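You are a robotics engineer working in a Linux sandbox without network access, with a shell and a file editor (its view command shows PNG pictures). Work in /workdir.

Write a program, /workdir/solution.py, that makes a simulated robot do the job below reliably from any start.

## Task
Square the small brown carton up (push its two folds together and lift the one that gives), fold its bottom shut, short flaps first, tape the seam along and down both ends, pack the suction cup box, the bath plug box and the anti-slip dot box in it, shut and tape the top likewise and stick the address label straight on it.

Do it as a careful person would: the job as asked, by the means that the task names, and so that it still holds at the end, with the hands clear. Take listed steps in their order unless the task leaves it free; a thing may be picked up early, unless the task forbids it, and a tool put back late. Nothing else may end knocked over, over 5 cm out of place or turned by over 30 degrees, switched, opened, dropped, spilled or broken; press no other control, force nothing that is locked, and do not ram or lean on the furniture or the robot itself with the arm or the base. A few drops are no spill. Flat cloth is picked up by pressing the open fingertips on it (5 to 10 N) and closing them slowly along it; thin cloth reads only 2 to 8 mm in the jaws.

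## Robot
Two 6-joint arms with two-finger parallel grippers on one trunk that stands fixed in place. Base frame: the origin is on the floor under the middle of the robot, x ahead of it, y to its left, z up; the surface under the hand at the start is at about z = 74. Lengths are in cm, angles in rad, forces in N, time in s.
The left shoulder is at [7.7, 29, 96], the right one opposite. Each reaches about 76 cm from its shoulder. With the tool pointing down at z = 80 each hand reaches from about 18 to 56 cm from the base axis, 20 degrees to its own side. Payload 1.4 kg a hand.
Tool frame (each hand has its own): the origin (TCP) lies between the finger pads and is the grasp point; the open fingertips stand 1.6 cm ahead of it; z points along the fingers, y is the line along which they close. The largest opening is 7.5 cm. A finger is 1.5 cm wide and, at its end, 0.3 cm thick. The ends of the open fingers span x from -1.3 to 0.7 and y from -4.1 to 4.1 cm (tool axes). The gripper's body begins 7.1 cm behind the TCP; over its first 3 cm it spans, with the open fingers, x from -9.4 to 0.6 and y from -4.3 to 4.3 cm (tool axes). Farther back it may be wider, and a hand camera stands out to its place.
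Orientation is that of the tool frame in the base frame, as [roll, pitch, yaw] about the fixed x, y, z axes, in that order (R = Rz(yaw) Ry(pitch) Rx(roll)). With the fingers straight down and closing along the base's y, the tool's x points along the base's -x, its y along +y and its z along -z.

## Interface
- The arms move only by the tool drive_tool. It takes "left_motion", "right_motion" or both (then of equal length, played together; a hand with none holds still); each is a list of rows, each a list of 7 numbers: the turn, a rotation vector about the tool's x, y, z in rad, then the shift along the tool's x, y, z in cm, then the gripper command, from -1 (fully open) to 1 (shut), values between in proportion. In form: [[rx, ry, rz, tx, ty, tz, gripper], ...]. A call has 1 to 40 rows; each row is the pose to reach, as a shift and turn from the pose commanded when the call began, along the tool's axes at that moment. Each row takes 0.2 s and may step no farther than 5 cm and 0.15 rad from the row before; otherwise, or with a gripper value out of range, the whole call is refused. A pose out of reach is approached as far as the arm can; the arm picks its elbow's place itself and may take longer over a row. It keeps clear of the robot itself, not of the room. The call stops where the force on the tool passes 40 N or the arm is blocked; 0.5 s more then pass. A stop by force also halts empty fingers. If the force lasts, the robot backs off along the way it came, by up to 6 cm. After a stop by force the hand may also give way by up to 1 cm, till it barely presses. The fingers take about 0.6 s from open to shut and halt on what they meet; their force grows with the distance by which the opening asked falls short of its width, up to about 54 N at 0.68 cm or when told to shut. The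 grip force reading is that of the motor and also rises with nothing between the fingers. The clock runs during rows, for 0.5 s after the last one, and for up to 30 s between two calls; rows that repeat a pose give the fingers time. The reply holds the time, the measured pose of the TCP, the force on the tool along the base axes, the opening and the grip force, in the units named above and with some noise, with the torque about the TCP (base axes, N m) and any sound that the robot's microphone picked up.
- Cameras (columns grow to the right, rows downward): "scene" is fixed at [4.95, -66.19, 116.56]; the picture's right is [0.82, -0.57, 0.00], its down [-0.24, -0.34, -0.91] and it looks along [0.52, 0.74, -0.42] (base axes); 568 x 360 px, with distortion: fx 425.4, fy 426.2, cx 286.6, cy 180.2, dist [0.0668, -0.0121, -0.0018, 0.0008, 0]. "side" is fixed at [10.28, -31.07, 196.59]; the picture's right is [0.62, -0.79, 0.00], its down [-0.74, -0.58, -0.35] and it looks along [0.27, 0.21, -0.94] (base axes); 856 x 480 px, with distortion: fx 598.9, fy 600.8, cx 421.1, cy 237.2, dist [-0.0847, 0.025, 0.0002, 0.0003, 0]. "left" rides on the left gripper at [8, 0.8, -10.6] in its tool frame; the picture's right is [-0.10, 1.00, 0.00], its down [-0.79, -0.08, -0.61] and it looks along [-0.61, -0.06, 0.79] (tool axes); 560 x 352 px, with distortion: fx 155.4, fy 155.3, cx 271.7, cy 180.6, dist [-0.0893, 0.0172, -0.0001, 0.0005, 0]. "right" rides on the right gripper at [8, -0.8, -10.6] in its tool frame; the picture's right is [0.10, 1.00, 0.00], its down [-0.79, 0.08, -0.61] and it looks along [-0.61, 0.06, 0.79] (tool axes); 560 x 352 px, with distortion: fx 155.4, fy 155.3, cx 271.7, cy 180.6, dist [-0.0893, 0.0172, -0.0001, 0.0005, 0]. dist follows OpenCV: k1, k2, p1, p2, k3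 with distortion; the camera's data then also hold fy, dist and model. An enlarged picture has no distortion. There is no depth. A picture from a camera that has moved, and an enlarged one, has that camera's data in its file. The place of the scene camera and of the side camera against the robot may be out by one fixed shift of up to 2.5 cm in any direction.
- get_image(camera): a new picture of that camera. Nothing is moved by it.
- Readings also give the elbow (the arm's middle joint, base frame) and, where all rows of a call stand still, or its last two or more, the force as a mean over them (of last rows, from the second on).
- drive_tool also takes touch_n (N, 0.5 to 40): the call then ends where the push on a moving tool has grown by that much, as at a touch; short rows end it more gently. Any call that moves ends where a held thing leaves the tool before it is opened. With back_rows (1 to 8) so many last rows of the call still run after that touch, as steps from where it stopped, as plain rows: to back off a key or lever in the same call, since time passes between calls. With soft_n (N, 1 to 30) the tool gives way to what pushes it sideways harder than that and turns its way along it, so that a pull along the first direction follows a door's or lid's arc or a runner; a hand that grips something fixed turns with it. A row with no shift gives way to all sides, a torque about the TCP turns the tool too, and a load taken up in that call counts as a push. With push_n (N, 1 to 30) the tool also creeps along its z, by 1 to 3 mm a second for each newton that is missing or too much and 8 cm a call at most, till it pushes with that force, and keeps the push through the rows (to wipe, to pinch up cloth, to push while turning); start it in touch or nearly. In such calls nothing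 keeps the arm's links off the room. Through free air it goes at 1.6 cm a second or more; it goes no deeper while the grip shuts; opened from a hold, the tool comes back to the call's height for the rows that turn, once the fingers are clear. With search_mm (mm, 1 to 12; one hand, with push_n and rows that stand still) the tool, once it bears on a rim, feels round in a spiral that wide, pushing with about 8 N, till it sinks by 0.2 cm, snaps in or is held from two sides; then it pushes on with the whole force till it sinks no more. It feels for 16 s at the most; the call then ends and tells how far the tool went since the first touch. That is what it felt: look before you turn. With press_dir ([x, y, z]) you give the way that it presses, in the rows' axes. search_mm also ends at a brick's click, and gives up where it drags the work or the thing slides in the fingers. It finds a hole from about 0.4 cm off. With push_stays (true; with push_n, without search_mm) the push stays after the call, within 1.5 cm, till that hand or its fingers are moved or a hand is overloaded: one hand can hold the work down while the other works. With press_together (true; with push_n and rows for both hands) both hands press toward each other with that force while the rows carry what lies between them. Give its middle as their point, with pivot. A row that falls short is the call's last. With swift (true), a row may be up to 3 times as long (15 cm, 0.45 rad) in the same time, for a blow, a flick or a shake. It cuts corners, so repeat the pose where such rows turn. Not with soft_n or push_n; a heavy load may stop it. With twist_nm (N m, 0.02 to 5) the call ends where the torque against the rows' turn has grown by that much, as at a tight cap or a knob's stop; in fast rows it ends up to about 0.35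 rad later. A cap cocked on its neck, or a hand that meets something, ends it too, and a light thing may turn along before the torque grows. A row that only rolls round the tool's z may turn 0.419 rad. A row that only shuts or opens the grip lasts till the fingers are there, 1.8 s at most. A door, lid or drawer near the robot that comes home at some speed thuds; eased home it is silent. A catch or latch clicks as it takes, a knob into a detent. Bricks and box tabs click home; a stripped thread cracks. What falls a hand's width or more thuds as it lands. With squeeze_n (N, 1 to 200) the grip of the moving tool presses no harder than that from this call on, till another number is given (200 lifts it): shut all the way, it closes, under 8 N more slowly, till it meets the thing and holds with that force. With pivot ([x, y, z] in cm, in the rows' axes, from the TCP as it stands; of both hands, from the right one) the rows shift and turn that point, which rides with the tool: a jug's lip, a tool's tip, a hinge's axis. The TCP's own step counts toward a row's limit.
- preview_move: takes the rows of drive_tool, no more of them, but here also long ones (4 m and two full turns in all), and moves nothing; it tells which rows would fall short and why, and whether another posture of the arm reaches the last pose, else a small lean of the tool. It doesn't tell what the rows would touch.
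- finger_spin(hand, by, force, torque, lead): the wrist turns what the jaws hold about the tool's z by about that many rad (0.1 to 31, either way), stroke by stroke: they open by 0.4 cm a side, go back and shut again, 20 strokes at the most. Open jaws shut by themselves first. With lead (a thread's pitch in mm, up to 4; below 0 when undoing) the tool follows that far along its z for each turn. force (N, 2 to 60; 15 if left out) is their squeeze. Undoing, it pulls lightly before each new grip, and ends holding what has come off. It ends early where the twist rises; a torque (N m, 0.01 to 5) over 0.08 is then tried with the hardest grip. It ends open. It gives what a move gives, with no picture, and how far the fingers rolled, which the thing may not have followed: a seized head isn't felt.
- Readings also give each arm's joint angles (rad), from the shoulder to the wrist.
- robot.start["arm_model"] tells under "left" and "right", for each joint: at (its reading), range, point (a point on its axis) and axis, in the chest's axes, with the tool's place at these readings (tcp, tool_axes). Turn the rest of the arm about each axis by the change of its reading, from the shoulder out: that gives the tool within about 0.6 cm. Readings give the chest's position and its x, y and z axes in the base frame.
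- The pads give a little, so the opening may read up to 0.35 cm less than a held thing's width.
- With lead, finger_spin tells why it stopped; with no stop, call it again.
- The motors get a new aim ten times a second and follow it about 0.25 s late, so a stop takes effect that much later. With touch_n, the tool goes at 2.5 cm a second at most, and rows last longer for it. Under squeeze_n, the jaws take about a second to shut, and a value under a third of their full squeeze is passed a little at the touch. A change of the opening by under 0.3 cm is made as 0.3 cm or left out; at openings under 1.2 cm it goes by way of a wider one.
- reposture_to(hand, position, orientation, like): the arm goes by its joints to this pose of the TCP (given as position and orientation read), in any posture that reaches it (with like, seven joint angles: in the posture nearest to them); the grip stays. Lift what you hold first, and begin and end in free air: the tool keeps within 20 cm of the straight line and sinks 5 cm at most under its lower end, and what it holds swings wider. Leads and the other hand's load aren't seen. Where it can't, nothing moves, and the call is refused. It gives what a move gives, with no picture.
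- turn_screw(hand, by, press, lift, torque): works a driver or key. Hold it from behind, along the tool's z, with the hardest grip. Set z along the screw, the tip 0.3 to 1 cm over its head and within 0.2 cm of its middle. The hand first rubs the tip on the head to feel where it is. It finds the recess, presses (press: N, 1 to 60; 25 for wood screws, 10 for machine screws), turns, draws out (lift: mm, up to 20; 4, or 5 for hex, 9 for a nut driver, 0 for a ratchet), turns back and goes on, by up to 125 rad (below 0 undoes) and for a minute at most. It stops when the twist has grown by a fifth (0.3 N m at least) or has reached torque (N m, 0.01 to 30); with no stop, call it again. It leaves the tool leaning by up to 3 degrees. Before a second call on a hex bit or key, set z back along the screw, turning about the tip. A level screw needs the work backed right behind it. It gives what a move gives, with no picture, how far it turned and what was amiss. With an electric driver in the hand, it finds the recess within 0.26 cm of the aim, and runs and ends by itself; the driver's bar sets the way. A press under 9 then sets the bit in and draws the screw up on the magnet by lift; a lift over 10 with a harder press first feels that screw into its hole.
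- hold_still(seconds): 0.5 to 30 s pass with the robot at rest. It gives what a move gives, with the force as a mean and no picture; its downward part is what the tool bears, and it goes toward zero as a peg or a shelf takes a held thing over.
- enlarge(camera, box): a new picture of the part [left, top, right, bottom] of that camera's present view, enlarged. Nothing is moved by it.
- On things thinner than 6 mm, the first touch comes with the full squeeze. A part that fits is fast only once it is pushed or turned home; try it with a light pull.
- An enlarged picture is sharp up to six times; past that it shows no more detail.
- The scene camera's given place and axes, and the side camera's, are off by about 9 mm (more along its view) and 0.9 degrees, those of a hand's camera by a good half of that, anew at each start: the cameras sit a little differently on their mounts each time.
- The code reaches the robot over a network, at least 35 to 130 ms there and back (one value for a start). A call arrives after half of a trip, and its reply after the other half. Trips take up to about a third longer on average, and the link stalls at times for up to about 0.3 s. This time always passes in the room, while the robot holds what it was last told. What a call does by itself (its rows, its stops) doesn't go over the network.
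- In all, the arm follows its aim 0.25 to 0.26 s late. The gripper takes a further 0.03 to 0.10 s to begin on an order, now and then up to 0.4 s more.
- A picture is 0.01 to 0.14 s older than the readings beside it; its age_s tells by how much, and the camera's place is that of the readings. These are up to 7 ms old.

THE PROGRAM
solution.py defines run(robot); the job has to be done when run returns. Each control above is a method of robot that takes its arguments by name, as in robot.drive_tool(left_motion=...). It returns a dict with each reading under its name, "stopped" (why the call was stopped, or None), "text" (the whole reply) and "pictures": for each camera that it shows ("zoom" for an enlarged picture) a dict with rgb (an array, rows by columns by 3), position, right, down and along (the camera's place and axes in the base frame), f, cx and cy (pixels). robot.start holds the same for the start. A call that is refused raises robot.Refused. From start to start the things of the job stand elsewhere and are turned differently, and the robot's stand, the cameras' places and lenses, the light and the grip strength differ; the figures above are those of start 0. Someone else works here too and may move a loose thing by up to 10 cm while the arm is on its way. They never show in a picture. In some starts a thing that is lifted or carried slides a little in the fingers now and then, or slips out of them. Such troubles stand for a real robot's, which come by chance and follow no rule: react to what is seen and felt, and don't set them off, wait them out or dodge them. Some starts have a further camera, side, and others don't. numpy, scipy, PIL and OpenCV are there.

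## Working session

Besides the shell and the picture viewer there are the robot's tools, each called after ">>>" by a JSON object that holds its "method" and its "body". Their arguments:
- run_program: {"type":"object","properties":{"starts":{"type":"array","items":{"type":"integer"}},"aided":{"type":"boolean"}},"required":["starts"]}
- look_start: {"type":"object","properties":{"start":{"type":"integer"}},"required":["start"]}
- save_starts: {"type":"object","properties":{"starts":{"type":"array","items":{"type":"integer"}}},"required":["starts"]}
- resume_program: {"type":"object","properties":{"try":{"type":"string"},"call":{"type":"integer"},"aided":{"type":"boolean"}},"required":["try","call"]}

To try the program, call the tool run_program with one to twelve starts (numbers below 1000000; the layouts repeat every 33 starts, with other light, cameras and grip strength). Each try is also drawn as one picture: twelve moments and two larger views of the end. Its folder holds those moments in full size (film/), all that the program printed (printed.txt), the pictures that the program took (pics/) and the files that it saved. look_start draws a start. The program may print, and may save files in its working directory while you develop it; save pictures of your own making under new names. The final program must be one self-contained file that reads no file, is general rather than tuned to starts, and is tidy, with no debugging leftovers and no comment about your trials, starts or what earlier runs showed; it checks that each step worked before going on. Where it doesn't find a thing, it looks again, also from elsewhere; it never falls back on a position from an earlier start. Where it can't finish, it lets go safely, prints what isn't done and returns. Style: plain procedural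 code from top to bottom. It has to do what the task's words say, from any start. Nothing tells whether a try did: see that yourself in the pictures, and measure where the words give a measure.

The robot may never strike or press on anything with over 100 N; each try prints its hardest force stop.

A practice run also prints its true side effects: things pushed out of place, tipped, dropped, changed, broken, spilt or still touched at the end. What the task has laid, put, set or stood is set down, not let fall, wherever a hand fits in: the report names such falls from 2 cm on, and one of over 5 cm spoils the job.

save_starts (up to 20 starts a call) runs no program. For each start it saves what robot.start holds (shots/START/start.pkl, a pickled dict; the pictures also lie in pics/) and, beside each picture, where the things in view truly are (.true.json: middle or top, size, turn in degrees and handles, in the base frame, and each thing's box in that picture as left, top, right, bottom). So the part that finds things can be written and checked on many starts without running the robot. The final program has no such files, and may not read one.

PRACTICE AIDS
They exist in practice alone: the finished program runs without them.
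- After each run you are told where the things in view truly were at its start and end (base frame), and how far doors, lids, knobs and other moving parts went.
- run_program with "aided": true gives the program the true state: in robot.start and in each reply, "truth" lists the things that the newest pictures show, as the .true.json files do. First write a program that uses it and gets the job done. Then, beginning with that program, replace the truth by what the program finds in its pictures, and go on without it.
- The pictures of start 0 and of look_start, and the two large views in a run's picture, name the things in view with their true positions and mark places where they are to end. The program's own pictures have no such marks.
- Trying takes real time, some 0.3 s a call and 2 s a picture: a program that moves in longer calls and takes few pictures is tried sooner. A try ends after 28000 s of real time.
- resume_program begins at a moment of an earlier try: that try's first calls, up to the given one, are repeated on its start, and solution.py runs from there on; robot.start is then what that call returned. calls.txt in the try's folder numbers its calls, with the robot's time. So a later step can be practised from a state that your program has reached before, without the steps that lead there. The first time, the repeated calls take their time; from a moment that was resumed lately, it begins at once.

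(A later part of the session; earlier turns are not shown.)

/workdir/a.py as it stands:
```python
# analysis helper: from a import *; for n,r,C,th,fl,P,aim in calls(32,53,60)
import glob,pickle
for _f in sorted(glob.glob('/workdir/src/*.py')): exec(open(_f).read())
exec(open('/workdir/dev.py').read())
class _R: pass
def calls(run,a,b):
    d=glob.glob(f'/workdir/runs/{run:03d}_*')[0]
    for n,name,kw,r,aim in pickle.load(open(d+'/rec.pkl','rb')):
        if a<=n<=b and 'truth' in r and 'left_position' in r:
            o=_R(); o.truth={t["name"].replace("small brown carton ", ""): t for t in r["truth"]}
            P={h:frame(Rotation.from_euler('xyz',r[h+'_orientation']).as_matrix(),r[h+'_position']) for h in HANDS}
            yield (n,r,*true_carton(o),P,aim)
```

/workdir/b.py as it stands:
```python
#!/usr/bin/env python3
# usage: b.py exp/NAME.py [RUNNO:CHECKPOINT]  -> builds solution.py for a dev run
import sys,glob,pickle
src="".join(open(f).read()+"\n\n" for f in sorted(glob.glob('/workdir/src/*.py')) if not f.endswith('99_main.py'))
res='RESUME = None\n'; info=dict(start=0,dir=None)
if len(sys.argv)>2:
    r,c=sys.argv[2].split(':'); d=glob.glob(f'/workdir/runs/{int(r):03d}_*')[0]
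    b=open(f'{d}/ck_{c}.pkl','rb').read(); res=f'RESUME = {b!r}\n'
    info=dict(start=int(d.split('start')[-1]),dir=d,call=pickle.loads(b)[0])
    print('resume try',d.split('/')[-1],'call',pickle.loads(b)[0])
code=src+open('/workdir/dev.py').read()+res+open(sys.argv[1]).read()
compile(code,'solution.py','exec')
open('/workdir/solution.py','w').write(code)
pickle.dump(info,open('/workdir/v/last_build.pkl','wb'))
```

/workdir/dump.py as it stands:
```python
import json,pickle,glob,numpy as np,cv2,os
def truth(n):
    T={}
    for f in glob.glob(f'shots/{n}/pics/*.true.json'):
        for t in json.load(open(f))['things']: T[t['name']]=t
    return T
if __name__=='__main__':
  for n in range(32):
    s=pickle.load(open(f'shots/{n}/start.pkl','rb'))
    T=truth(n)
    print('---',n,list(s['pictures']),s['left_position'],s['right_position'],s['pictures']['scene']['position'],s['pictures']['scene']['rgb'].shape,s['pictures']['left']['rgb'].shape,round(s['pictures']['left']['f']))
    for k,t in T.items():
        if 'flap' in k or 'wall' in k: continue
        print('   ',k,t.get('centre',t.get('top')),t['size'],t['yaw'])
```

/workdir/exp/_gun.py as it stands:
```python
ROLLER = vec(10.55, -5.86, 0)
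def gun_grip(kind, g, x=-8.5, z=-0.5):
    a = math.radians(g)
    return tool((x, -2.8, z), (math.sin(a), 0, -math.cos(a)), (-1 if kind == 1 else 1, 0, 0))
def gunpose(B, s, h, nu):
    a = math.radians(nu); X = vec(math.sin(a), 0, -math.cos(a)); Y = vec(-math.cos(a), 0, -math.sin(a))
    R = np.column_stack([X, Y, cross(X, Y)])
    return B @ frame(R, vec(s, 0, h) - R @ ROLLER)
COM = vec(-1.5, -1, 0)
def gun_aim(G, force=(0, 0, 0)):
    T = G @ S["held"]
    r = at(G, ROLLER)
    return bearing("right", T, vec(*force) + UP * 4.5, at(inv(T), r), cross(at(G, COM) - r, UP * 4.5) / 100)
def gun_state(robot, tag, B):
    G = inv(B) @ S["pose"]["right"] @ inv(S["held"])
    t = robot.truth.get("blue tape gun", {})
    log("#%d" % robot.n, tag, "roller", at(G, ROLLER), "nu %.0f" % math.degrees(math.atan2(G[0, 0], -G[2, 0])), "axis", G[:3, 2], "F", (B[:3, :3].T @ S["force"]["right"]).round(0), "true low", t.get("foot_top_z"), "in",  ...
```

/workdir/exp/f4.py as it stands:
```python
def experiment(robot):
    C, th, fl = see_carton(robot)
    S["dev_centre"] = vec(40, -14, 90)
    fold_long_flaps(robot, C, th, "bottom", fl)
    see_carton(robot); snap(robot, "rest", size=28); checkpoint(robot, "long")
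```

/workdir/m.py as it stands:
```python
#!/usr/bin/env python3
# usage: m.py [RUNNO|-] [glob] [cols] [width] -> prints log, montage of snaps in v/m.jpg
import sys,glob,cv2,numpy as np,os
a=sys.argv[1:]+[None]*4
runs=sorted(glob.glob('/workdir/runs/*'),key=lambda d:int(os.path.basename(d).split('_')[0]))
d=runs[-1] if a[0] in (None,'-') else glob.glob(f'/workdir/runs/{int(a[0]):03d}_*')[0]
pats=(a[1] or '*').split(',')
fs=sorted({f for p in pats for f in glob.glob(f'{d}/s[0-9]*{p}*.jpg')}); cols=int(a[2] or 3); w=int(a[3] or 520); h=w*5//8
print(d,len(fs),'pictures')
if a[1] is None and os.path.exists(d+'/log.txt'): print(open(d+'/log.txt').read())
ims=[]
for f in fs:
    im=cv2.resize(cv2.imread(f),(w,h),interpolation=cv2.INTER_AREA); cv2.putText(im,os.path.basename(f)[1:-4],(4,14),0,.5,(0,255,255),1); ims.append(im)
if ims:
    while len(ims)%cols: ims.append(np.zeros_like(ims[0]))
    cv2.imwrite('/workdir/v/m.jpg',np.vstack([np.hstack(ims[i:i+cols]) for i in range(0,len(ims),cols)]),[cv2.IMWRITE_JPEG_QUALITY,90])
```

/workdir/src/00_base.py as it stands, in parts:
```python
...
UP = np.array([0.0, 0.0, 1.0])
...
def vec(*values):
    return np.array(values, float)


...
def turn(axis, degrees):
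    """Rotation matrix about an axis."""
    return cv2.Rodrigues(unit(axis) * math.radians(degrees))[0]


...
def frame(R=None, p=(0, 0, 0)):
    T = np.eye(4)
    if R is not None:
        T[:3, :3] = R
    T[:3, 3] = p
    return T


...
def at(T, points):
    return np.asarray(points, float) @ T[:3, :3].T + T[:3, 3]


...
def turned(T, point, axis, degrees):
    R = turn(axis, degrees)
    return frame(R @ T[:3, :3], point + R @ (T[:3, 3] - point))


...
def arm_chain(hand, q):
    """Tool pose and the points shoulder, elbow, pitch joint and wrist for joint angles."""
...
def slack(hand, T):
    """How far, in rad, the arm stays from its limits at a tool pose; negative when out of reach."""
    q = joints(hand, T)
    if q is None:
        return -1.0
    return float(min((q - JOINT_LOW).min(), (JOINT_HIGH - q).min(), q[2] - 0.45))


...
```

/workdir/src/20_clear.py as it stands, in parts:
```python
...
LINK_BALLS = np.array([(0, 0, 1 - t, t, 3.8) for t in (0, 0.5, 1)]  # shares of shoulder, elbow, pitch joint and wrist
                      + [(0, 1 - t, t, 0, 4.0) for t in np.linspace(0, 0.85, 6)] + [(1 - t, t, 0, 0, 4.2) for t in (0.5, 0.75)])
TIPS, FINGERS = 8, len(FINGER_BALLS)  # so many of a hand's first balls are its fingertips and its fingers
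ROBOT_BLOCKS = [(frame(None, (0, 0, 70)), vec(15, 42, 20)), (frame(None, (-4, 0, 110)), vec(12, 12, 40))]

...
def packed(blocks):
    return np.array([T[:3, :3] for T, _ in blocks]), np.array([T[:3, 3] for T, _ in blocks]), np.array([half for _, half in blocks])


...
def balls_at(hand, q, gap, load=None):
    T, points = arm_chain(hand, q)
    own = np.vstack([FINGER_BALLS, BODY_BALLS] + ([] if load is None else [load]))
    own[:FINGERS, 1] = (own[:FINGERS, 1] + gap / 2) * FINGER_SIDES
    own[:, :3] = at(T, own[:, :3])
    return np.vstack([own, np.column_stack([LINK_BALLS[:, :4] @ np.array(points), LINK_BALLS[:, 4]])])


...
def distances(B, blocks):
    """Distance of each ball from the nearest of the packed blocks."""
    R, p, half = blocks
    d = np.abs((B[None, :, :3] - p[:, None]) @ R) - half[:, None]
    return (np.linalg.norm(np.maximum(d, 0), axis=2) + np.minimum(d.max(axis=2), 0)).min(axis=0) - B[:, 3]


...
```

>>> {"method": "run_program", "body": {"starts": [0]}}

```text
start 0: the program ran to its end; ended at 51 s after 224 calls; force stops 0; side effects: none; picture: runs/035_start0/film.png
truly, at the start (base frame, cm): suction cup box middle [30.2, 14.2, 75.8], turned -61.0 degrees; small brown carton inside top [39.8, -7.0, 81.8], turned -87.0 degrees; bath plug box middle [47.3, 17.1, 75.5], turned 116.0 degrees; anti-slip dot box middle [32.8, 26.1, 75.3], turned 164.0 degrees; address label middle [60.8, 14.3, 81.5], turned -78.0 degrees; small brown carton left bottom flap middle [35.6, -3.7, 74.8], turned to 0.0 degrees (shut 90.0, open 0.0); small brown carton front bottom flap middle [35.4, -7.3, 74.2], turned to 0.0 degrees (shut 90.0, open 0.0); small brown carton back bottom flap middle [36.1, -22.2, 75.1], turned to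 0.0 degrees (shut 90.0, open 0.0); small brown carton left wall middle [44.1, -3.3, 74.8], turned to 2.0 degrees (shut 90.0, open 0.0); small brown carton right bottom flap middle [36.6, -25.7, 74.4], turned to -0.0 degrees (shut 90.0, open 0.0); small brown carton back wall middle [44.9, -21.8, 75.1], turned to 178.0 degrees (shut 90.0, open 0.0); small brown carton right wall middle [45.1, -25.3, 74.4], turned to 2.0 degrees (shut 90.0, open 0.0); small brown carton left top flap middle [52.6, -2.9, 74.8], turned to 0.0 degrees (shut 90.0, open 0.0); small brown carton front top flap middle [53.1, -6.4, 74.2], turned to 0.0 degrees (shut 90.0, open 0.0); small brown carton back top flap middle [53.8, -21.4, 75.1], turned to 0.0 degrees (shut 90.0, open 0.0); label feeder middle [64.1, 15.0, 77.7], turned -78.0 degrees
truly, at the end (base frame, cm): suction cup box middle [30.2, 14.2, 75.8], turned -61.0 degrees; small brown carton inside top [39.8, -7.0, 81.8], turned -87.0 degrees; bath plug box middle [47.3, 17.1, 75.5], turned 116.0 degrees; anti-slip dot box middle [32.8, 26.1, 75.3], turned 164.0 degrees; address label middle [60.8, 14.3, 81.5], turned -78.0 degrees; small brown carton left bottom flap middle [35.6, -3.7, 74.8], turned to 0.0 degrees (shut 90.0, open 0.0); small brown carton front bottom flap middle [35.4, -7.3, 74.2], turned to 0.0 degrees (shut 90.0, open 0.0); small brown carton back bottom flap middle [36.1, -22.2, 75.1], turned to 0.0 degrees (shut 90.0, open 0.0); small brown carton left wall middle [44.1, -3.3, 74.8], turned to 2.0 degrees (shut 90.0, open 0.0); small brown carton right bottom flap middle [36.6, -25.7, 74.4], turned to -0.0 degrees (shut 90.0, open 0.0); small brown carton back wall middle [44.9, -21.8, 75.1], turned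 to 178.0 degrees (shut 90.0, open 0.0); small brown carton right wall middle [45.1, -25.3, 74.4], turned to 2.0 degrees (shut 90.0, open 0.0); small brown carton left top flap middle [52.6, -2.9, 74.8], turned to 0.0 degrees (shut 90.0, open 0.0); small brown carton front top flap middle [53.1, -6.4, 74.2], turned to 0.0 degrees (shut 90.0, open 0.0); small brown carton back top flap middle [53.8, -21.4, 75.1], turned to 0.0 degrees (shut 90.0, open 0.0); label feeder middle [64.1, 15.0, 77.7], turned -78.0 degrees
truly, parts that move: small brown carton left bottom flap turns from 90 (shut) to 0 (open) degrees: 0 at the start, 0 to 0 on the way, 0 at the end; small brown carton front bottom flap turns from 90 (shut) to 0 (open) degrees: 0 at the start, 0 to 0 on the way, 0 at the end; small brown carton back bottom flap turns from 90 (shut) to 0 (open) degrees: 0 at the start, 0 to 0 on the way, 0 at the end; small brown carton left wall turns from 90 (shut) to 0 (open) degrees: 2 at the start, 2 to 2 on the way, 2 at the end; small brown carton right bottom flap turns from 90 (shut) to 0 (open) degrees: -0 at the start, -0 to -0 on the way, -0 at the end; small brown carton back wall turns from 90 (shut) to 0 (open) degrees: 178 at the start, 178 to 178 on the way, 178 at the end; small brown carton right wall turns from 90 (shut) to 0 (open) degrees: 2 at the start, 2 to 2 on the way, 2 at the end; small brown carton left top flap turns from 90 (shut) to 0 (open) degrees: 0 at the start, 0 to 0 on the way, 0 at the end
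```

```bash
cd /workdir && cat > k8.py <<'E'
from a import *
import re,collections
out=pickle.load(open('runs/035_start0/probe.pkl','rb'))
why=collections.Counter()
for h,qs,t in out:
    for m in re.findall(r"row \d+: ([^;)]*)",t): why[m]+=1
print(why)
k=0
for h,qs,t in out:
    if 'meet' in t:
        k+=1
        if k<3: print(t[:600])
        m=re.search(r"row (\d+): the arm would meet ([^;)]*)",t)
        i=int(m.group(1))-1; q=qs[i]; T,pts=arm_chain(h,q); B=balls_at(h,q,7.5); d=distances(B,packed(ROBOT_BLOCKS)); j=d.argmin()
        print(h[0],i+1,m.group(2)[:14],q,'tcp',T[:3,3].round(),'cam',at(T,(8.4,0,-11.3)).round(),'pitch',pts[2].round(),'ball',j,round(d[j],1))
E
python3 k8.py | cut -c1-260 | head -70
```

```text
Counter({"the arm would meet the robot's body": 85, 'joint 4 at its end (1 is at the shoulder': 4})
left hand would fall short: row 21, 22, 23, 24, 25, 26, 27, 28, 29, 30 (row 21: the arm would meet the robot's body; short by 0.6 cm and 0.035 rad; no clear posture reaches the last pose from here; it does with the tool turned by [-0.157, 0.209, -0.017] rad ab
l 21 the robot's bo [-0.85 -0.35  2.37  1.18  0.79 -0.24] tcp [22. 28. 96.] cam [ 10.  28. 103.] pitch [ 18.  17. 116.] ball 31 5.8
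left hand would fall short: row 23, 24, 25, 26, 27, 28, 29, 30 (row 23: the arm would meet the robot's body; short by 0.6 cm and 0.052 rad; no clear posture reaches the last pose from here; it does with the tool turned by [-0.297, 0.105, -0.419] rad about the 
l 23 the robot's bo [ 0.48 -0.33  2.38  1.09 -0.73  0.27] tcp [23. 27. 94.] cam [ 11.  32. 101.] pitch [ 22.  38. 115.] ball 10 7.0
l 24 the robot's bo [-1.15 -0.2   2.69  0.82  0.88 -1.55] tcp [20. 22. 85.] cam [ 7. 17. 86.] pitch [ 13.  15. 106.] ball 35 -7.1
l 25 the robot's bo [-0.87  0.45  2.42  1.3   0.93 -1.31] tcp [19. 31. 88.] cam [ 8. 23. 90.] pitch [23. 10. 98.] ball 35 -2.9
l 26 the robot's bo [-0.78 -0.07  2.73 -0.17 -0.54  0.7 ] tcp [22.  6. 83.] cam [22. 20. 85.] pitch [ 18.  18. 103.] ball 19 0.3
l 29 the robot's bo [-0.23 -0.15  2.34  1.33  0.87 -0.85] tcp [19. 38. 95.] cam [12. 26. 99.] pitch [ 27.  25. 113.] ball 3 5.2
l 29 the robot's bo [-1.13  0.56  2.64 -0.83  1.19  1.82] tcp [34. 12. 88.] cam [24. 15. 97.] pitch [15. 11. 94.] ball 31 -3.4
l 28 the robot's bo [ 0.77 -0.5   2.81  0.58 -1.21  1.23] tcp [26. 30. 90.] cam [15. 38. 86.] pitch [ 14.  38. 107.] ball 35 -2.4
l 20 the robot's bo [-1.23  0.33  2.17  0.99  0.41  0.86] tcp [22. 14. 86.] cam [ 23.  15. 100.] pitch [ 16.   2. 105.] ball 15 -3.4
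l 28 the robot's bo [-0.63  0.28  2.27  0.6  -0.8   0.32] tcp [18.  7. 84.] cam [18. 20. 91.] pitch [ 28.  14. 104.] ball 3 -0.1
l 20 the robot's bo [ 0.86  0.35  2.41  1.03 -0.75 -0.93] tcp [25. 31. 88.] cam [ 26.  36. 102.] pitch [ 23.  50. 100.] ball 14 1.0
l 28 the robot's bo [-0.44  0.38  2.52  0.89  0.91 -0.82] tcp [19. 36. 84.] cam [10. 26. 89.] pitch [27. 20. 98.] ball 35 -3.9
l 29 the robot's bo [-0.83  0.65  2.13  0.23 -0.82 -0.72] tcp [17. -2. 79.] cam [15.  6. 90.] pitch [28.  6. 96.] ball 35 -2.8
l 22 the robot's bo [ 0.92  0.63  2.22  1.47 -0.59  0.17] tcp [18. 32. 91.] cam [ 15.  40. 102.] pitch [24. 54. 96.] ball 18 -0.9
l 24 the robot's bo [-0.6  -0.52  2.62  0.88 -0.29  1.1 ] tcp [18. 21. 87.] cam [19. 32. 95.] pitch [ 17.  23. 112.] ball 7 -1.9
l 18 the robot's bo [-1.09  0.5   2.11 -0.    0.65 -1.12] tcp [32. -4. 80.] cam [18. -5. 82.] pitch [ 21.   2. 101.] ball 35 -0.1
l 29 the robot's bo [-1.16  0.4   2.23 -0.15  0.05  1.54] tcp [29. -8. 83.] cam [33.  2. 92.] pitch [ 18.   3. 102.] ball 26 1.2
l 23 the robot's bo [-0.91 -0.36  2.42  1.38  0.54 -1.44] tcp [16. 25. 92.] cam [ 6. 17. 97.] pitch [ 17.  16. 115.] ball 2 1.7
l 24 the robot's bo [0.07 0.89 2.02 1.3  0.65 0.08] tcp [19. 41. 84.] cam [24. 35. 96.] pitch [40. 32. 90.] ball 3 1.1
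l 27 the robot's bo [ 0.88  0.27  2.43  0.58 -0.28 -1.53] tcp [27. 41. 80.] cam [31. 39. 93.] pitch [ 22.  49. 102.] ball 14 2.1
l 18 the robot's bo [-0.88  0.86  2.3   0.99  0.87 -0.68] tcp [20. 30. 81.] cam [10. 23. 88.] pitch [24.  9. 89.] ball 35 -5.0
l 24 the robot's bo [-1.17  0.26  2.2   0.81  0.39  0.82] tcp [23. 12. 85.] cam [23. 17. 99.] pitch [ 17.   3. 106.] ball 26 -1.4
l 21 the robot's bo [ 0.53  0.67  2.18  1.   -0.87  0.83] tcp [25. 29. 81.] cam [16. 38. 87.] pitch [33. 46. 95.] ball 35 -1.8
l 22 the robot's bo [-0.55 -0.35  2.58  0.58 -0.12  0.12] tcp [22. 19. 86.] cam [13. 27. 94.] pitch [ 20.  22. 110.] ball 35 1.3
l 24 the robot's bo [ 0.7   0.63  2.62  0.53 -1.08 -0.4 ] tcp [23. 24. 84.] cam [17. 30. 95.] pitch [22. 43. 92.] ball 31 -0.3
l 27 the robot's bo [ 0.93  0.02  2.77  0.08 -0.32 -0.71] tcp [24. 41. 79.] cam [20. 32. 89.] pitch [ 16.  43. 101.] ball 22 0.9
l 27 the robot's bo [ 0.74  0.83  2.82 -1.04 -1.2   1.72] tcp [33. 36. 75.] cam [26. 48. 72.] pitch [17. 40. 89.] ball 36 -1.9
l 25 the robot's bo [ 0.8   0.25  2.34  1.11 -1.1   1.44] tcp [26. 32. 88.] cam [15. 41. 87.] pitch [ 24.  49. 104.] ball 35 -2.9
l 27 the robot's bo [-1.11  0.58  2.76 -1.09  0.73 -0.58] tcp [28.  5. 77.] cam [15.  8. 74.] pitch [14. 14. 93.] ball 31 -3.9
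l 13 the robot's bo [-0.82  0.55  2.1   1.15  0.31 -0.17] tcp [19. 22. 84.] cam [16. 19. 97.] pitch [ 28.   6. 100.] ball 3 0.7
l 29 the robot's bo [-0.63 -0.37  2.73  0.56  0.22 -1.69] tcp [22. 18. 83.] cam [15. 10. 93.] pitch [ 17.  22. 107.] ball 35 -0.2
l 27 the robot's bo [-0.28  0.1   2.57  0.59 -1.04  0.09] tcp [16. 12. 88.] cam [12. 24. 94.] pitch [ 26.  24. 103.] ball 3 0.1
l 30 the robot's bo [ 0.25 -0.43  2.5   1.22 -0.12  1.48] tcp [16. 35. 89.] cam [ 15.  45. 100.] pitch [ 21.  34. 113.] ball 3 -1.7
l 26 the robot's bo [-0.9   0.55  2.61  0.24  0.89  0.06] tcp [24. 28. 78.] cam [14. 28. 87.] pitch [19. 13. 94.] ball 35 -4.3
l 26 the robot's bo [-0.54  0.53  2.67 -0.66 -1.16  1.55] tcp [25.  3. 79.] cam [33. 14. 76.] pitch [23. 20. 94.] ball 15 1.7
l 14 the robot's bo [-0.82  0.55  2.14  0.63  0.68 -0.63] tcp [29. 18. 78.] cam [17. 15. 85.] pitch [28.  7. 99.] ball 35 -0.9
l 23 the robot's bo [-0.46  0.34  2.29  0.76 -0.54 -1.03] tcp [20. 10. 84.] cam [19. 10. 98.] pitch [ 31.  18. 102.] ball 2 1.2
l 27 the robot's bo [-0.72  1.04  2.25  0.88  0.79  0.53] tcp [22. 33. 78.] cam [23. 26. 90.] pitch [26. 12. 84.] ball 15 0.6
l 28 the robot's bo [ 1.19  0.24  2.6   0.53 -1.02 -1.38] tcp [28. 40. 88.] cam [ 23.  44. 101.] pitch [ 14.  50. 100.] ball 28 -0.2
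l 23 the robot's bo [ 0.97  0.8   2.29  1.04 -0.94 -0.58] tcp [26. 33. 85.] cam [23. 40. 96.] pitch [22. 53. 90.] ball 28 1.5
l 22 the robot's bo [ 1.01  0.01  2.51  0.78 -0.74  0.38] tcp [22. 37. 86.] cam [10. 36. 93.] pitch [ 17.  48. 106.] ball 22 0.5
l 24 the robot's bo [ 0.53  0.11  2.67  0.55 -0.57 -1.6 ] tcp [26. 27. 83.] cam [29. 28. 97.] pitch [ 23.  40. 101.] ball 14 1.0
r 27 the robot's bo [ 1.14 -0.52  2.78  0.48 -1.14  0.76] tcp [ 25. -22.  91.] cam [ 11. -21.  88.] pitch [ 11. -19. 108.] ball 35 -4.7
r 22 the robot's bo [ 1.04  0.18  2.57 -0.58  0.07  0.07] tcp [24.  4. 84.] cam [17. -8. 84.] pitch [ 17. -11. 102.] ball 35 -0.5
r 12 the robot's bo [ 0.9   0.69  2.08  0.72 -0.51  0.55] tcp [ 24. -16.  75.] cam [ 15. -14.  85.] pitch [27. -4. 96.] ball 35 -3.3
r 18 the robot's bo [ 0.84  0.23  2.36  1.02 -0.57  0.49] tcp [ 20. -26.  86.] cam [ 10. -22.  96.] pitch [ 23. -11. 104.] ball 16 1.2
r 26 the robot's bo [-1.1   0.58  1.99  1.31  0.32  0.32] tcp [ 19. -42.  87.] cam [ 19. -44. 101.] pitch [ 22. -61. 101.] ball 5 -0.0
r 15 the robot's bo [ 1.    0.73  1.95  1.3  -0.45  0.95] tcp [ 18. -19.  82.] cam [ 10. -11.  91.] pitch [25.  0. 96.] ball 35 -2.1
r 29 the robot's bo [-0.2   0.09  2.37  1.43  0.59  0.07] tcp [ 15. -22.  95.] cam [ 14. -28. 107.] pitch [ 30. -35. 107.] ball 7 1.6
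r 25 the robot's bo [ 0.87  0.79  1.86  1.28 -0.55  1.28] tcp [ 23. -18.  80.] cam [14. -8. 85.] pitch [30. -1. 96.] ball 35 -3.6
r 30 the robot's bo [0.04 0.48 2.7  0.15 1.38 1.78] tcp [ 24. -12.  88.] cam [ 28. -21.  98.] pitch [ 25. -29.  95.] ball 15 1.2
r 26 the robot's bo [-0.32  0.26  2.29  1.   -0.31  0.82] tcp [ 20. -37.  84.] cam [ 21. -27.  94.] pitch [ 32. -39. 105.] ball 3 0.8
r 19 the robot's bo [-0.74  0.29  2.31  1.28  0.56 -0.47] tcp [ 18. -31.  89.] cam [ 11. -37. 100.] pitch [ 26. -48. 103.] ball 17 -0.2
r 24 the robot's bo [ 1.26  0.74  1.87 -0.2  -0.98  1.2 ] tcp [32. 14. 82.] cam [19. 16. 80.] pitch [18.  6. 98.] ball 39 0.1
r 27 the robot's bo [ 0.11 -0.36  2.5   1.28 -0.47  1.73] tcp [ 17. -32.  89.] cam [ 19. -20.  95.] pitch [ 22. -28. 113.] ball 3 -1.7
r 25 the robot's bo [-0.92  0.84  1.97  1.36  0.41  0.24] tcp [ 20. -37.  85.] cam [ 22. -42.  97.] pitch [ 27. -58.  92.] ball 17 0.5
r 19 the robot's bo [ 1.22 -0.16  2.39  1.11 -0.42  0.4 ] tcp [ 15. -20.  90.] cam [  6. -23. 100.] pitch [ 13. -10. 112.] ball 2 -2.4
r 22 the robot's bo [-0.32 -0.39  2.49  0.8   0.06  0.24] tcp [ 23. -34.  89.] cam [ 14. -29.  98.] pitch [ 21. -35. 113.] ball 11 5.0
r 19 the robot's bo [-0.38  0.06  2.34  1.27  0.58 -0.32] tcp [ 18. -26.  91.] cam [ 12. -33. 102.] pitch [ 29. -39. 108.] ball 3 1.1
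r 22 the robot's bo [ 1.06  0.55  2.47  0.77 -1.08  0.39] tcp [ 24. -27.  84.] cam [ 11. -25.  91.] pitch [18. -8. 95.] ball 31 -3.5
r 20 the robot's bo [-0.09  0.48  2.39  1.27  0.7   0.63] tcp [ 16. -18.  90.] cam [ 22. -22. 103.] pitch [ 32. -32.  98.] ball 9 -0.8
r 15 the robot's bo [ 0.85  0.68  2.23  1.13 -0.63 -0.51] tcp [ 23. -28.  85.] cam [ 23. -23.  98.] pitch [26. -7. 94.] ball 14 1.5
r 24 the robot's bo [ 1.3  -0.06  2.32  0.77 -0.04 -1.09] tcp [17. -9. 87.] cam [ 22. -15.  99.] pitch [ 12.  -8. 111.] ball 6 -2.8
r 18 the robot's bo [ 0.76  0.39  2.32  1.15 -0.56 -0.64] tcp [ 22. -30.  88.] cam [ 23. -26. 101.] pitch [ 26. -11. 100.] ball 18 1.2
r 23 the robot's bo [ 0.95  0.56  2.55  0.4  -0.75 -0.69] tcp [ 25. -27.  79.] cam [ 21. -26.  92.] pitch [ 19. -12.  94.] ball 31 -1.6
r 25 the robot's bo [-0.36 -0.42  2.6   0.89 -0.01 -1.39] tcp [ 19. -40.  87.] cam [ 14. -47.  98.] pitch [ 20. -35. 111.] ball 10 -0.4
r 21 the robot's bo [ 0.74  1.11  2.52 -0.36 -0.97 -0.73] tcp [ 27. -32.  69.] cam [ 19. -30.  81.] pitch [ 20. -17.  83.] ball 31 0.1
```

```bash
cd /workdir && python3 - <<'E'
s=open('src/20_clear.py').read()
s=s.replace("ROBOT_BLOCKS = [(frame(None, (0, 0, 70)), vec(15, 42, 20)), (frame(None, (-4, 0, 110)), vec(12, 12, 40))]",
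"""ROBOT_BLOCKS = [(frame(None, (0, 0, 70)), vec(15.5, 42, 20)), (frame(None, (-4, 0, 110)), vec(12, 12, 40)),
                (frame(None, (6, 30, 95)), vec(6.5, 5.5, 6.5)), (frame(None, (6, -30, 95)), vec(6.5, 5.5, 6.5))]""")
s=s.replace("[(1 - t, t, 0, 0, 4.2) for t in (0.5, 0.75)]","[(0.25, 0.75, 0, 0, 4.2)]")
open('src/20_clear.py','w').write(s)
E
cat > k8.py <<'E'
from a import *
import re,collections
out=pickle.load(open('runs/035_start0/probe.pkl','rb'))
bad,good=[],[]
for h,qs,t in out:
    m=re.search(r"row (\d+): the arm would meet ([^;)]*)",t)
    D=lambda q: distances(balls_at(h,q,7.5),packed(ROBOT_BLOCKS)).min()
    if m: bad.append(D(qs[int(m.group(1))-1]))
    elif 'short' not in t: good.append(D(qs[-1]))
print(np.sort(bad)[::-1][:25].round(1)); print(np.sort(good)[:40].round(1))
q=vec(0.5,-0.52,2.9,-0.11,0.04,-1.6); print(distances(balls_at('right',q,7.5),packed(ROBOT_BLOCKS)).min())
E
python3 k8.py; ./b.py exp/f4.py 32:short && ./dry.py
```

```text
[ 1.8  1.2  1.   1.   1.   0.7  0.7  0.7  0.7  0.6  0.5  0.5  0.5  0.4  0.3  0.3  0.2  0.1  0.1  0.  -0.1 -0.2 -0.2 -0.2 -0.2]
[-8.1 -7.9 -5.5 -4.8 -4.1 -3.9 -3.  -2.4 -2.3 -2.1 -1.9 -1.8 -1.7 -1.4 -1.4 -1.3 -1.3 -1.2 -1.2 -1.1 -1.  -1.  -1.  -1.  -0.9 -0.9 -0.7 -0.5 -0.2 -0.1 -0.  -0.   0.   0.   0.1  0.1  0.2  0.4  0.5
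  0.6]
0.7065800924132635
resume try 032_start0 call 50
! long 0.52 {'left': (1, 50, -45), 'right': (-1, 50, 0)}
real time 0 s, calls 61, sim 22 s
```

```bash
cd /workdir && ls runs; ./m.py 17 'shut2,lift,ready' 3 640; cat exp/g4.py | sed -n 18,42p; cat runs/019*/log.txt | cut -c1-200 | head -40
```

```text
003_start0
004_start0
005_start0
006_start0
007_start0
008_start0
009_start0
010_start0
011_start0
012_start0
013_start0
014_start0
015_start0
016_start0
017_start0
018_start0
019_start0
020_start0
021_start0
022_start0
023_start0
024_start0
025_start0
026_start0
027_start0
028_start0
029_start0
030_start0
031_start0
032_start0
033_start0
034_start0
035_start0
/workdir/runs/017_start0 6 pictures
    r = at(G, ROLLER)
    return bearing("right", T, vec(*force) + UP * 4.5, at(inv(T), r), cross(at(G, COM) - r, UP * 4.5) / 100)
def gun_state(robot, tag, B):
    G = inv(B) @ S["pose"]["right"] @ inv(S["held"])
    t = robot.truth.get("blue tape gun", {})
    log("#%d" % robot.n, tag, "roller", at(G, ROLLER), "nu %.0f" % math.degrees(math.atan2(G[0, 0], -G[2, 0])), "axis", G[:3, 2], "F", (B[:3, :3].T @ S["force"]["right"]).round(0), "true low", t.get("foot_top_z"), "in", robot.truth.get("inside", {}).get("top"))
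def experiment(robot):
    F, B = S["F"], S["B"]
    S["dev_centre"] = at(B, (-5, 0, 3))
    T = F @ tool((0, 9, 0.6), (0, -.5, -1), (-1, 0, 0), TIP)
    move(robot, "left", T, bearing("left", T, -UP * 15)); state(robot, "hold", ["left"])
    def go(tag, *keys, cm=1.0):
        move(robot, "right", *[gun_aim(gunpose(B, s, h, nu), B[:3, :3] @ vec(*f)) for s, h, nu, f in keys], cm=cm, rad=0.09); gun_state(robot, tag, B)
    N = (0, 0, 0)
    for nu, f in ((-10, 18), (25, 15), (-45, 15)):
        go("above", (-14, 3, nu, N))
        go("touch", (-14, 1.15, nu, (0, 0, -f)))
        robot.hold_still(seconds=1.5)
        go("roll", (-8, 1.15, nu, (0, 0, -f)))
        snap(robot, "roll%d" % nu, at(B, (-10, 0, 2)), size=12)
        go("lift", (-8, 4, nu, N))
        snap(robot, "lift%d" % nu, at(B, (-10, 0, 2)), size=12)
    go("touch", (-4, 3, -10, N), (-4, 1.15, -10, (0, 0, -12)))
    go("back", (-10, 1.15, -10, (0, 0, -12)))
    snap(robot, "back", at(B, (-10, 0, 2)), size=12)
#25 t40 hold L p[43.5  3.5 75.7] e[ 2.4 -2.9  5.2] a9.4 F[ 0  1 14] g0.0
#26 above roller [-14.07  -0.2    3.38] nu -11 axis [-0.  1. -0.] F [-1. -0. -2.] true low [76.8, 109.4] in [39.8, -7.1, 81.8]
#27 touch roller [-13.99   0.15   0.87] nu -10 axis [-0.  1.  0.] F [-1.  1. 14.] true low [75.1, 107.5] in [39.8, -7.1, 81.8]
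#29 roll roller [-9.72  0.23  0.94] nu -12 axis [ 0.02  1.   -0.  ] F [-1.  0. 12.] true low [75.0, 107.8] in [39.8, -7.1, 81.8]
#31 lift roller [-8.3   0.74  3.24] nu -10 axis [0.   1.   0.03] F [ 0.  0. -5.] true low [76.5, 109.3] in [39.8, -7.1, 81.8]
#33 above roller [-13.89   0.42   2.84] nu 25 axis [0.01 1.   0.01] F [ 1.  2. -2.] true low [72.1, 105.3] in [39.8, -7.1, 81.8]
#34 touch roller [-14.76   0.18   0.66] nu 23 axis [-0.01  1.   -0.  ] F [-1.  1.  9.] true low [70.6, 103.8] in [39.8, -7.1, 81.8]
#36 roll roller [-9.94 -0.77  0.74] nu 22 axis [ 0.02  1.   -0.02] F [-2. -3.  8.] true low [70.9, 104.0] in [39.8, -7.1, 81.8]
#38 lift roller [-7.99  0.56  3.36] nu 25 axis [0.   1.   0.02] F [ 0.  0. -4.] true low [72.4, 105.8] in [39.8, -7.1, 81.8]
#40 above roller [-14.2    0.22   2.92] nu -45 axis [-0.    1.    0.01] F [-1.  2. -3.] true low [75.9, 106.4] in [39.8, -7.1, 81.8]
#41 touch roller [-13.3   -0.33   0.96] nu -42 axis [ 0.01  1.   -0.02] F [ 1.  1. 11.] true low [74.7, 105.3] in [39.8, -7.1, 81.8]
#43 roll roller [-9.09  0.63  0.92] nu -46 axis [0.02 1.   0.01] F [-2.  1. 10.] true low [74.7, 104.3] in [39.8, -7.1, 81.8]
#45 lift roller [-8.39  0.29  3.34] nu -46 axis [-0.    1.    0.01] F [ 1. -1. -6.] true low [76.5, 106.6] in [39.8, -7.1, 81.8]
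#47 touch roller [-4.09  0.07  1.23] nu -10 axis [-0.  1. -0.] F [0. 1. 9.] true low [75.0, 107.8] in [39.8, -7.1, 81.8]
#48 back roller [-8.49 -0.51  1.27] nu -8 axis [-0.02  1.   -0.02] F [ 1. -0.  6.] true low [75.1, 107.4] in [39.8, -7.1, 81.8]
real time 80 s, calls 49, sim 89 s
```

View /workdir/v/m.jpg

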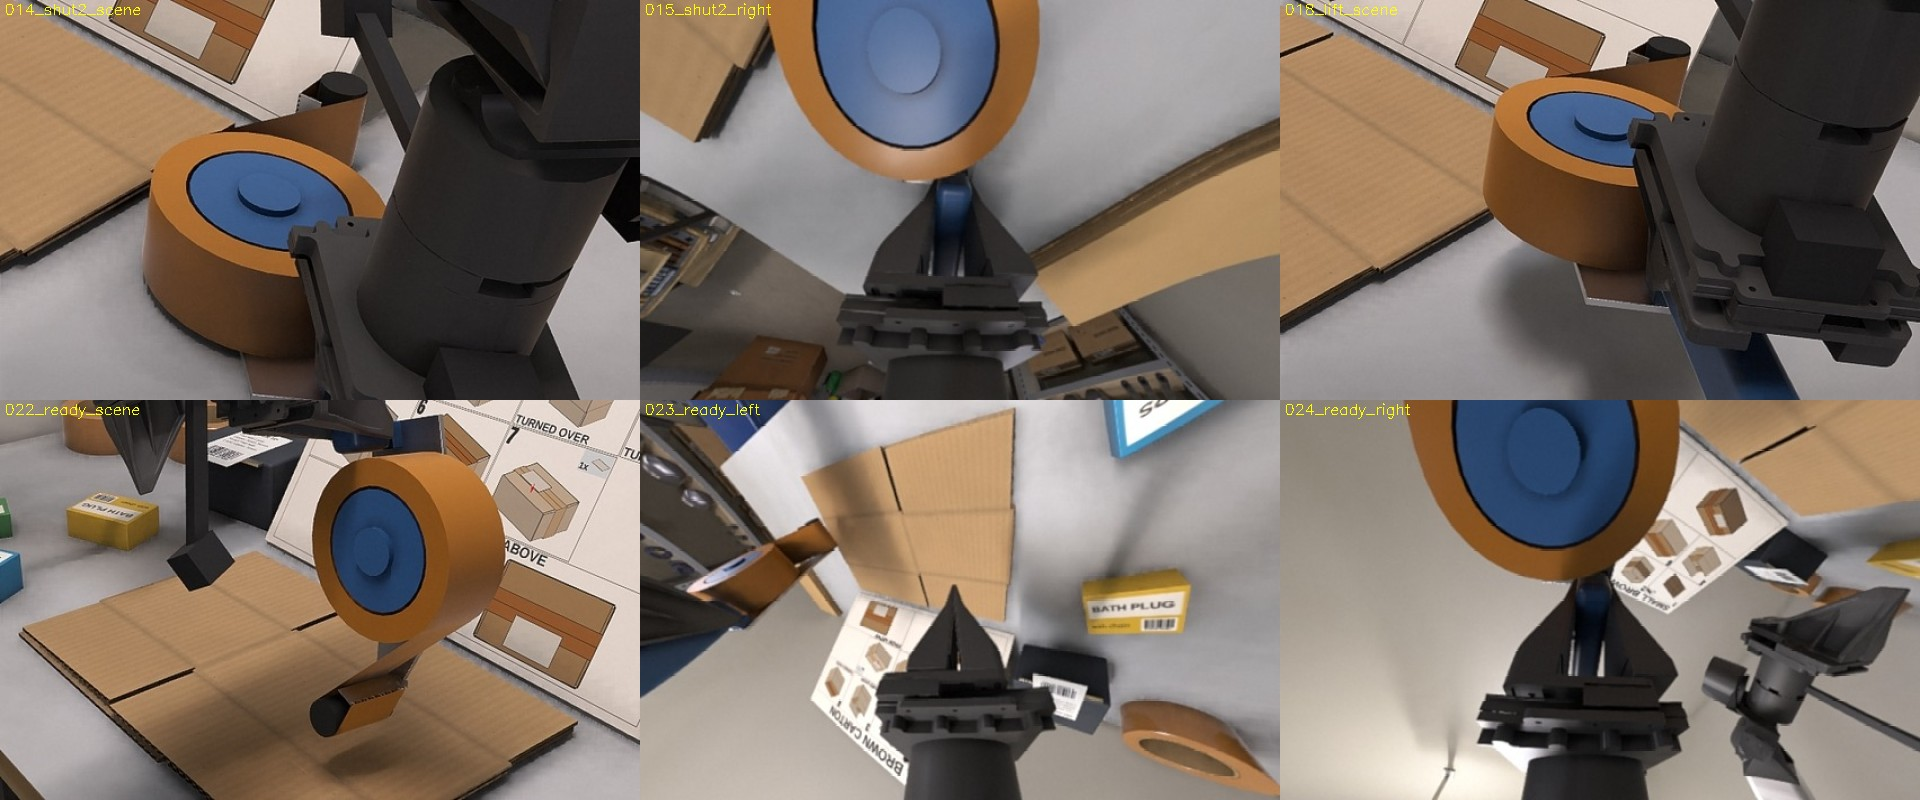

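```bash
cd /workdir && cat > k9.py <<'E'
from a import *
from dump import truth
exec(open('exp/_gun.py').read())
for n in range(32):
    T=truth(n); g=[v for k,v in T.items() if 'gun' in k]
    if not g: print(n,'no gun in view'); continue
    g=g[0]; G=frame(turn(UP,g['yaw']),g['centre'])@frame(None,(3.6,.75,0))
    need=[]
    for gam in (0,15):
        ok=[d for d in range(-90,91,2) if slack('right',turned(G,at(G,(-8,-2.8,0)),UP,d)@gun_grip(2,gam,-8))>0.06]
        need.append(min(ok,key=abs) if ok else None)
    ins=[v for k,v in T.items() if 'inside' in k]
    print(n,g['centre'][:2],g['yaw'],'grip',at(G,(-8,-2.8,0))[:2].round(),'need',need,'g1',[round(slack('right',G@gun_grip(1,gam,x)),2) for gam,x in((0,-8.5),(25,-8.5),(40,-10))], 'carton',ins[0]['top'][:2] if ins else None, ins[0]['yaw']+90 if ins else None,[k for k in T if 'paper' in k or 'stack' in k])
E
python3 k9.py
```

```text
0 no gun in view
1 no gun in view
2 no gun in view
3 no gun in view
4 no gun in view
5 no gun in view
6 no gun in view
7 no gun in view
8 no gun in view
9 no gun in view
10 no gun in view
11 no gun in view
12 no gun in view
13 no gun in view
14 no gun in view
15 no gun in view
16 no gun in view
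17 no gun in view
18 no gun in view
19 no gun in view
20 no gun in view
21 no gun in view
22 no gun in view
23 no gun in view
24 no gun in view
25 no gun in view
26 no gun in view
27 no gun in view
28 no gun in view
29 no gun in view
30 no gun in view
31 no gun in view
```

```bash
cd /workdir && cat dump.py | head -20; ls shots/3 shots/3/pics; python3 -c "
from dump import truth
print(list(truth(3)))"; sed -n 1,40p top.py
```

```text
import json,pickle,glob,numpy as np,cv2,os
def truth(n):
    T={}
    for f in glob.glob(f'shots/{n}/pics/*.true.json'):
        for t in json.load(open(f))['things']: T[t['name']]=t
    return T
if __name__=='__main__':
  for n in range(32):
    s=pickle.load(open(f'shots/{n}/start.pkl','rb'))
    T=truth(n)
    print('---',n,list(s['pictures']),s['left_position'],s['right_position'],s['pictures']['scene']['position'],s['pictures']['scene']['rgb'].shape,s['pictures']['left']['rgb'].shape,round(s['pictures']['left']['f']))
    for k,t in T.items():
        if 'flap' in k or 'wall' in k: continue
        print('   ',k,t.get('centre',t.get('top')),t['size'],t['yaw'])
shots/3:
pics
start.pkl

shots/3/pics:
000_left.json
000_left.png
000_left.true.json
000_right.json
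000_right.png
000_right.true.json
000_scene.json
000_scene.png
000_scene.true.json
000_side.json
000_side.png
000_side.true.json
['suction cup box', 'small brown carton inside', 'bath plug box', 'anti-slip dot box', 'address label', 'small brown carton front bottom flap', 'small brown carton left bottom flap', 'small brown carton back bottom flap', 'small brown carton right bottom flap', 'small brown carton left wall', 'small brown carton back wall', 'small brown carton right wall', 'small brown carton left top flap', 'small brown carton front top flap', 'small brown carton back top flap', 'small brown carton right top flap']
import pickle,numpy as np,cv2,sys
from dump import truth
def proj(c,P):
    d=P-np.array(c['position']); z=d@np.array(c['along']); x=d@np.array(c['right'])/z; y=d@np.array(c['down'])/z
    k=c.get('dist',[0]*5); r=x*x+y*y; g=1+k[0]*r+k[1]*r*r+k[4]*r**3
    u=c['f']*(x*g+2*k[2]*x*y+k[3]*(r+2*x*x))+c['cx']; v=c.get('fy',c['f'])*(y*g+k[2]*(r+2*y*y)+2*k[3]*x*y)+c['cy']
    u[(z<1)|(r>2)]=-99
    return u,v
def top(c,z=76,s=2.6):
    X,Y=np.meshgrid(np.arange(100,-10,-1/s),np.arange(80,-90,-1/s),indexing='ij')
    u,v=proj(c,np.stack([X,Y,np.full_like(X,z)],-1))
    return cv2.remap(c['rgb'][:,:,::-1].copy(),u.astype('f'),v.astype('f'),cv2.INTER_LINEAR)
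if __name__=='__main__':
  for part in range(2):
    ims=[]
    for n in range(part*16,part*16+16):
        s=pickle.load(open(f'shots/{n}/start.pkl','rb'))
        cams=sorted([s['pictures'][k] for k in ('scene','side') if k in s['pictures']],key=lambda c:c['along'][2])
        a=top(cams[0]); b=top(cams[-1]); a[a.sum(2)==0]=b[a.sum(2)==0]
        for y in (30,-30): cv2.circle(a,(int((80-y)*2.6),int(94*2.6)),4,(0,0,255),-1)
        cv2.putText(a,str(n),(4,20),0,.7,(0,255,255),2); ims.append(a)
    cv2.imwrite(f'v/top{part}.jpg',np.vstack([np.hstack(ims[i:i+4]) for i in range(0,16,4)]),[1,88])
```

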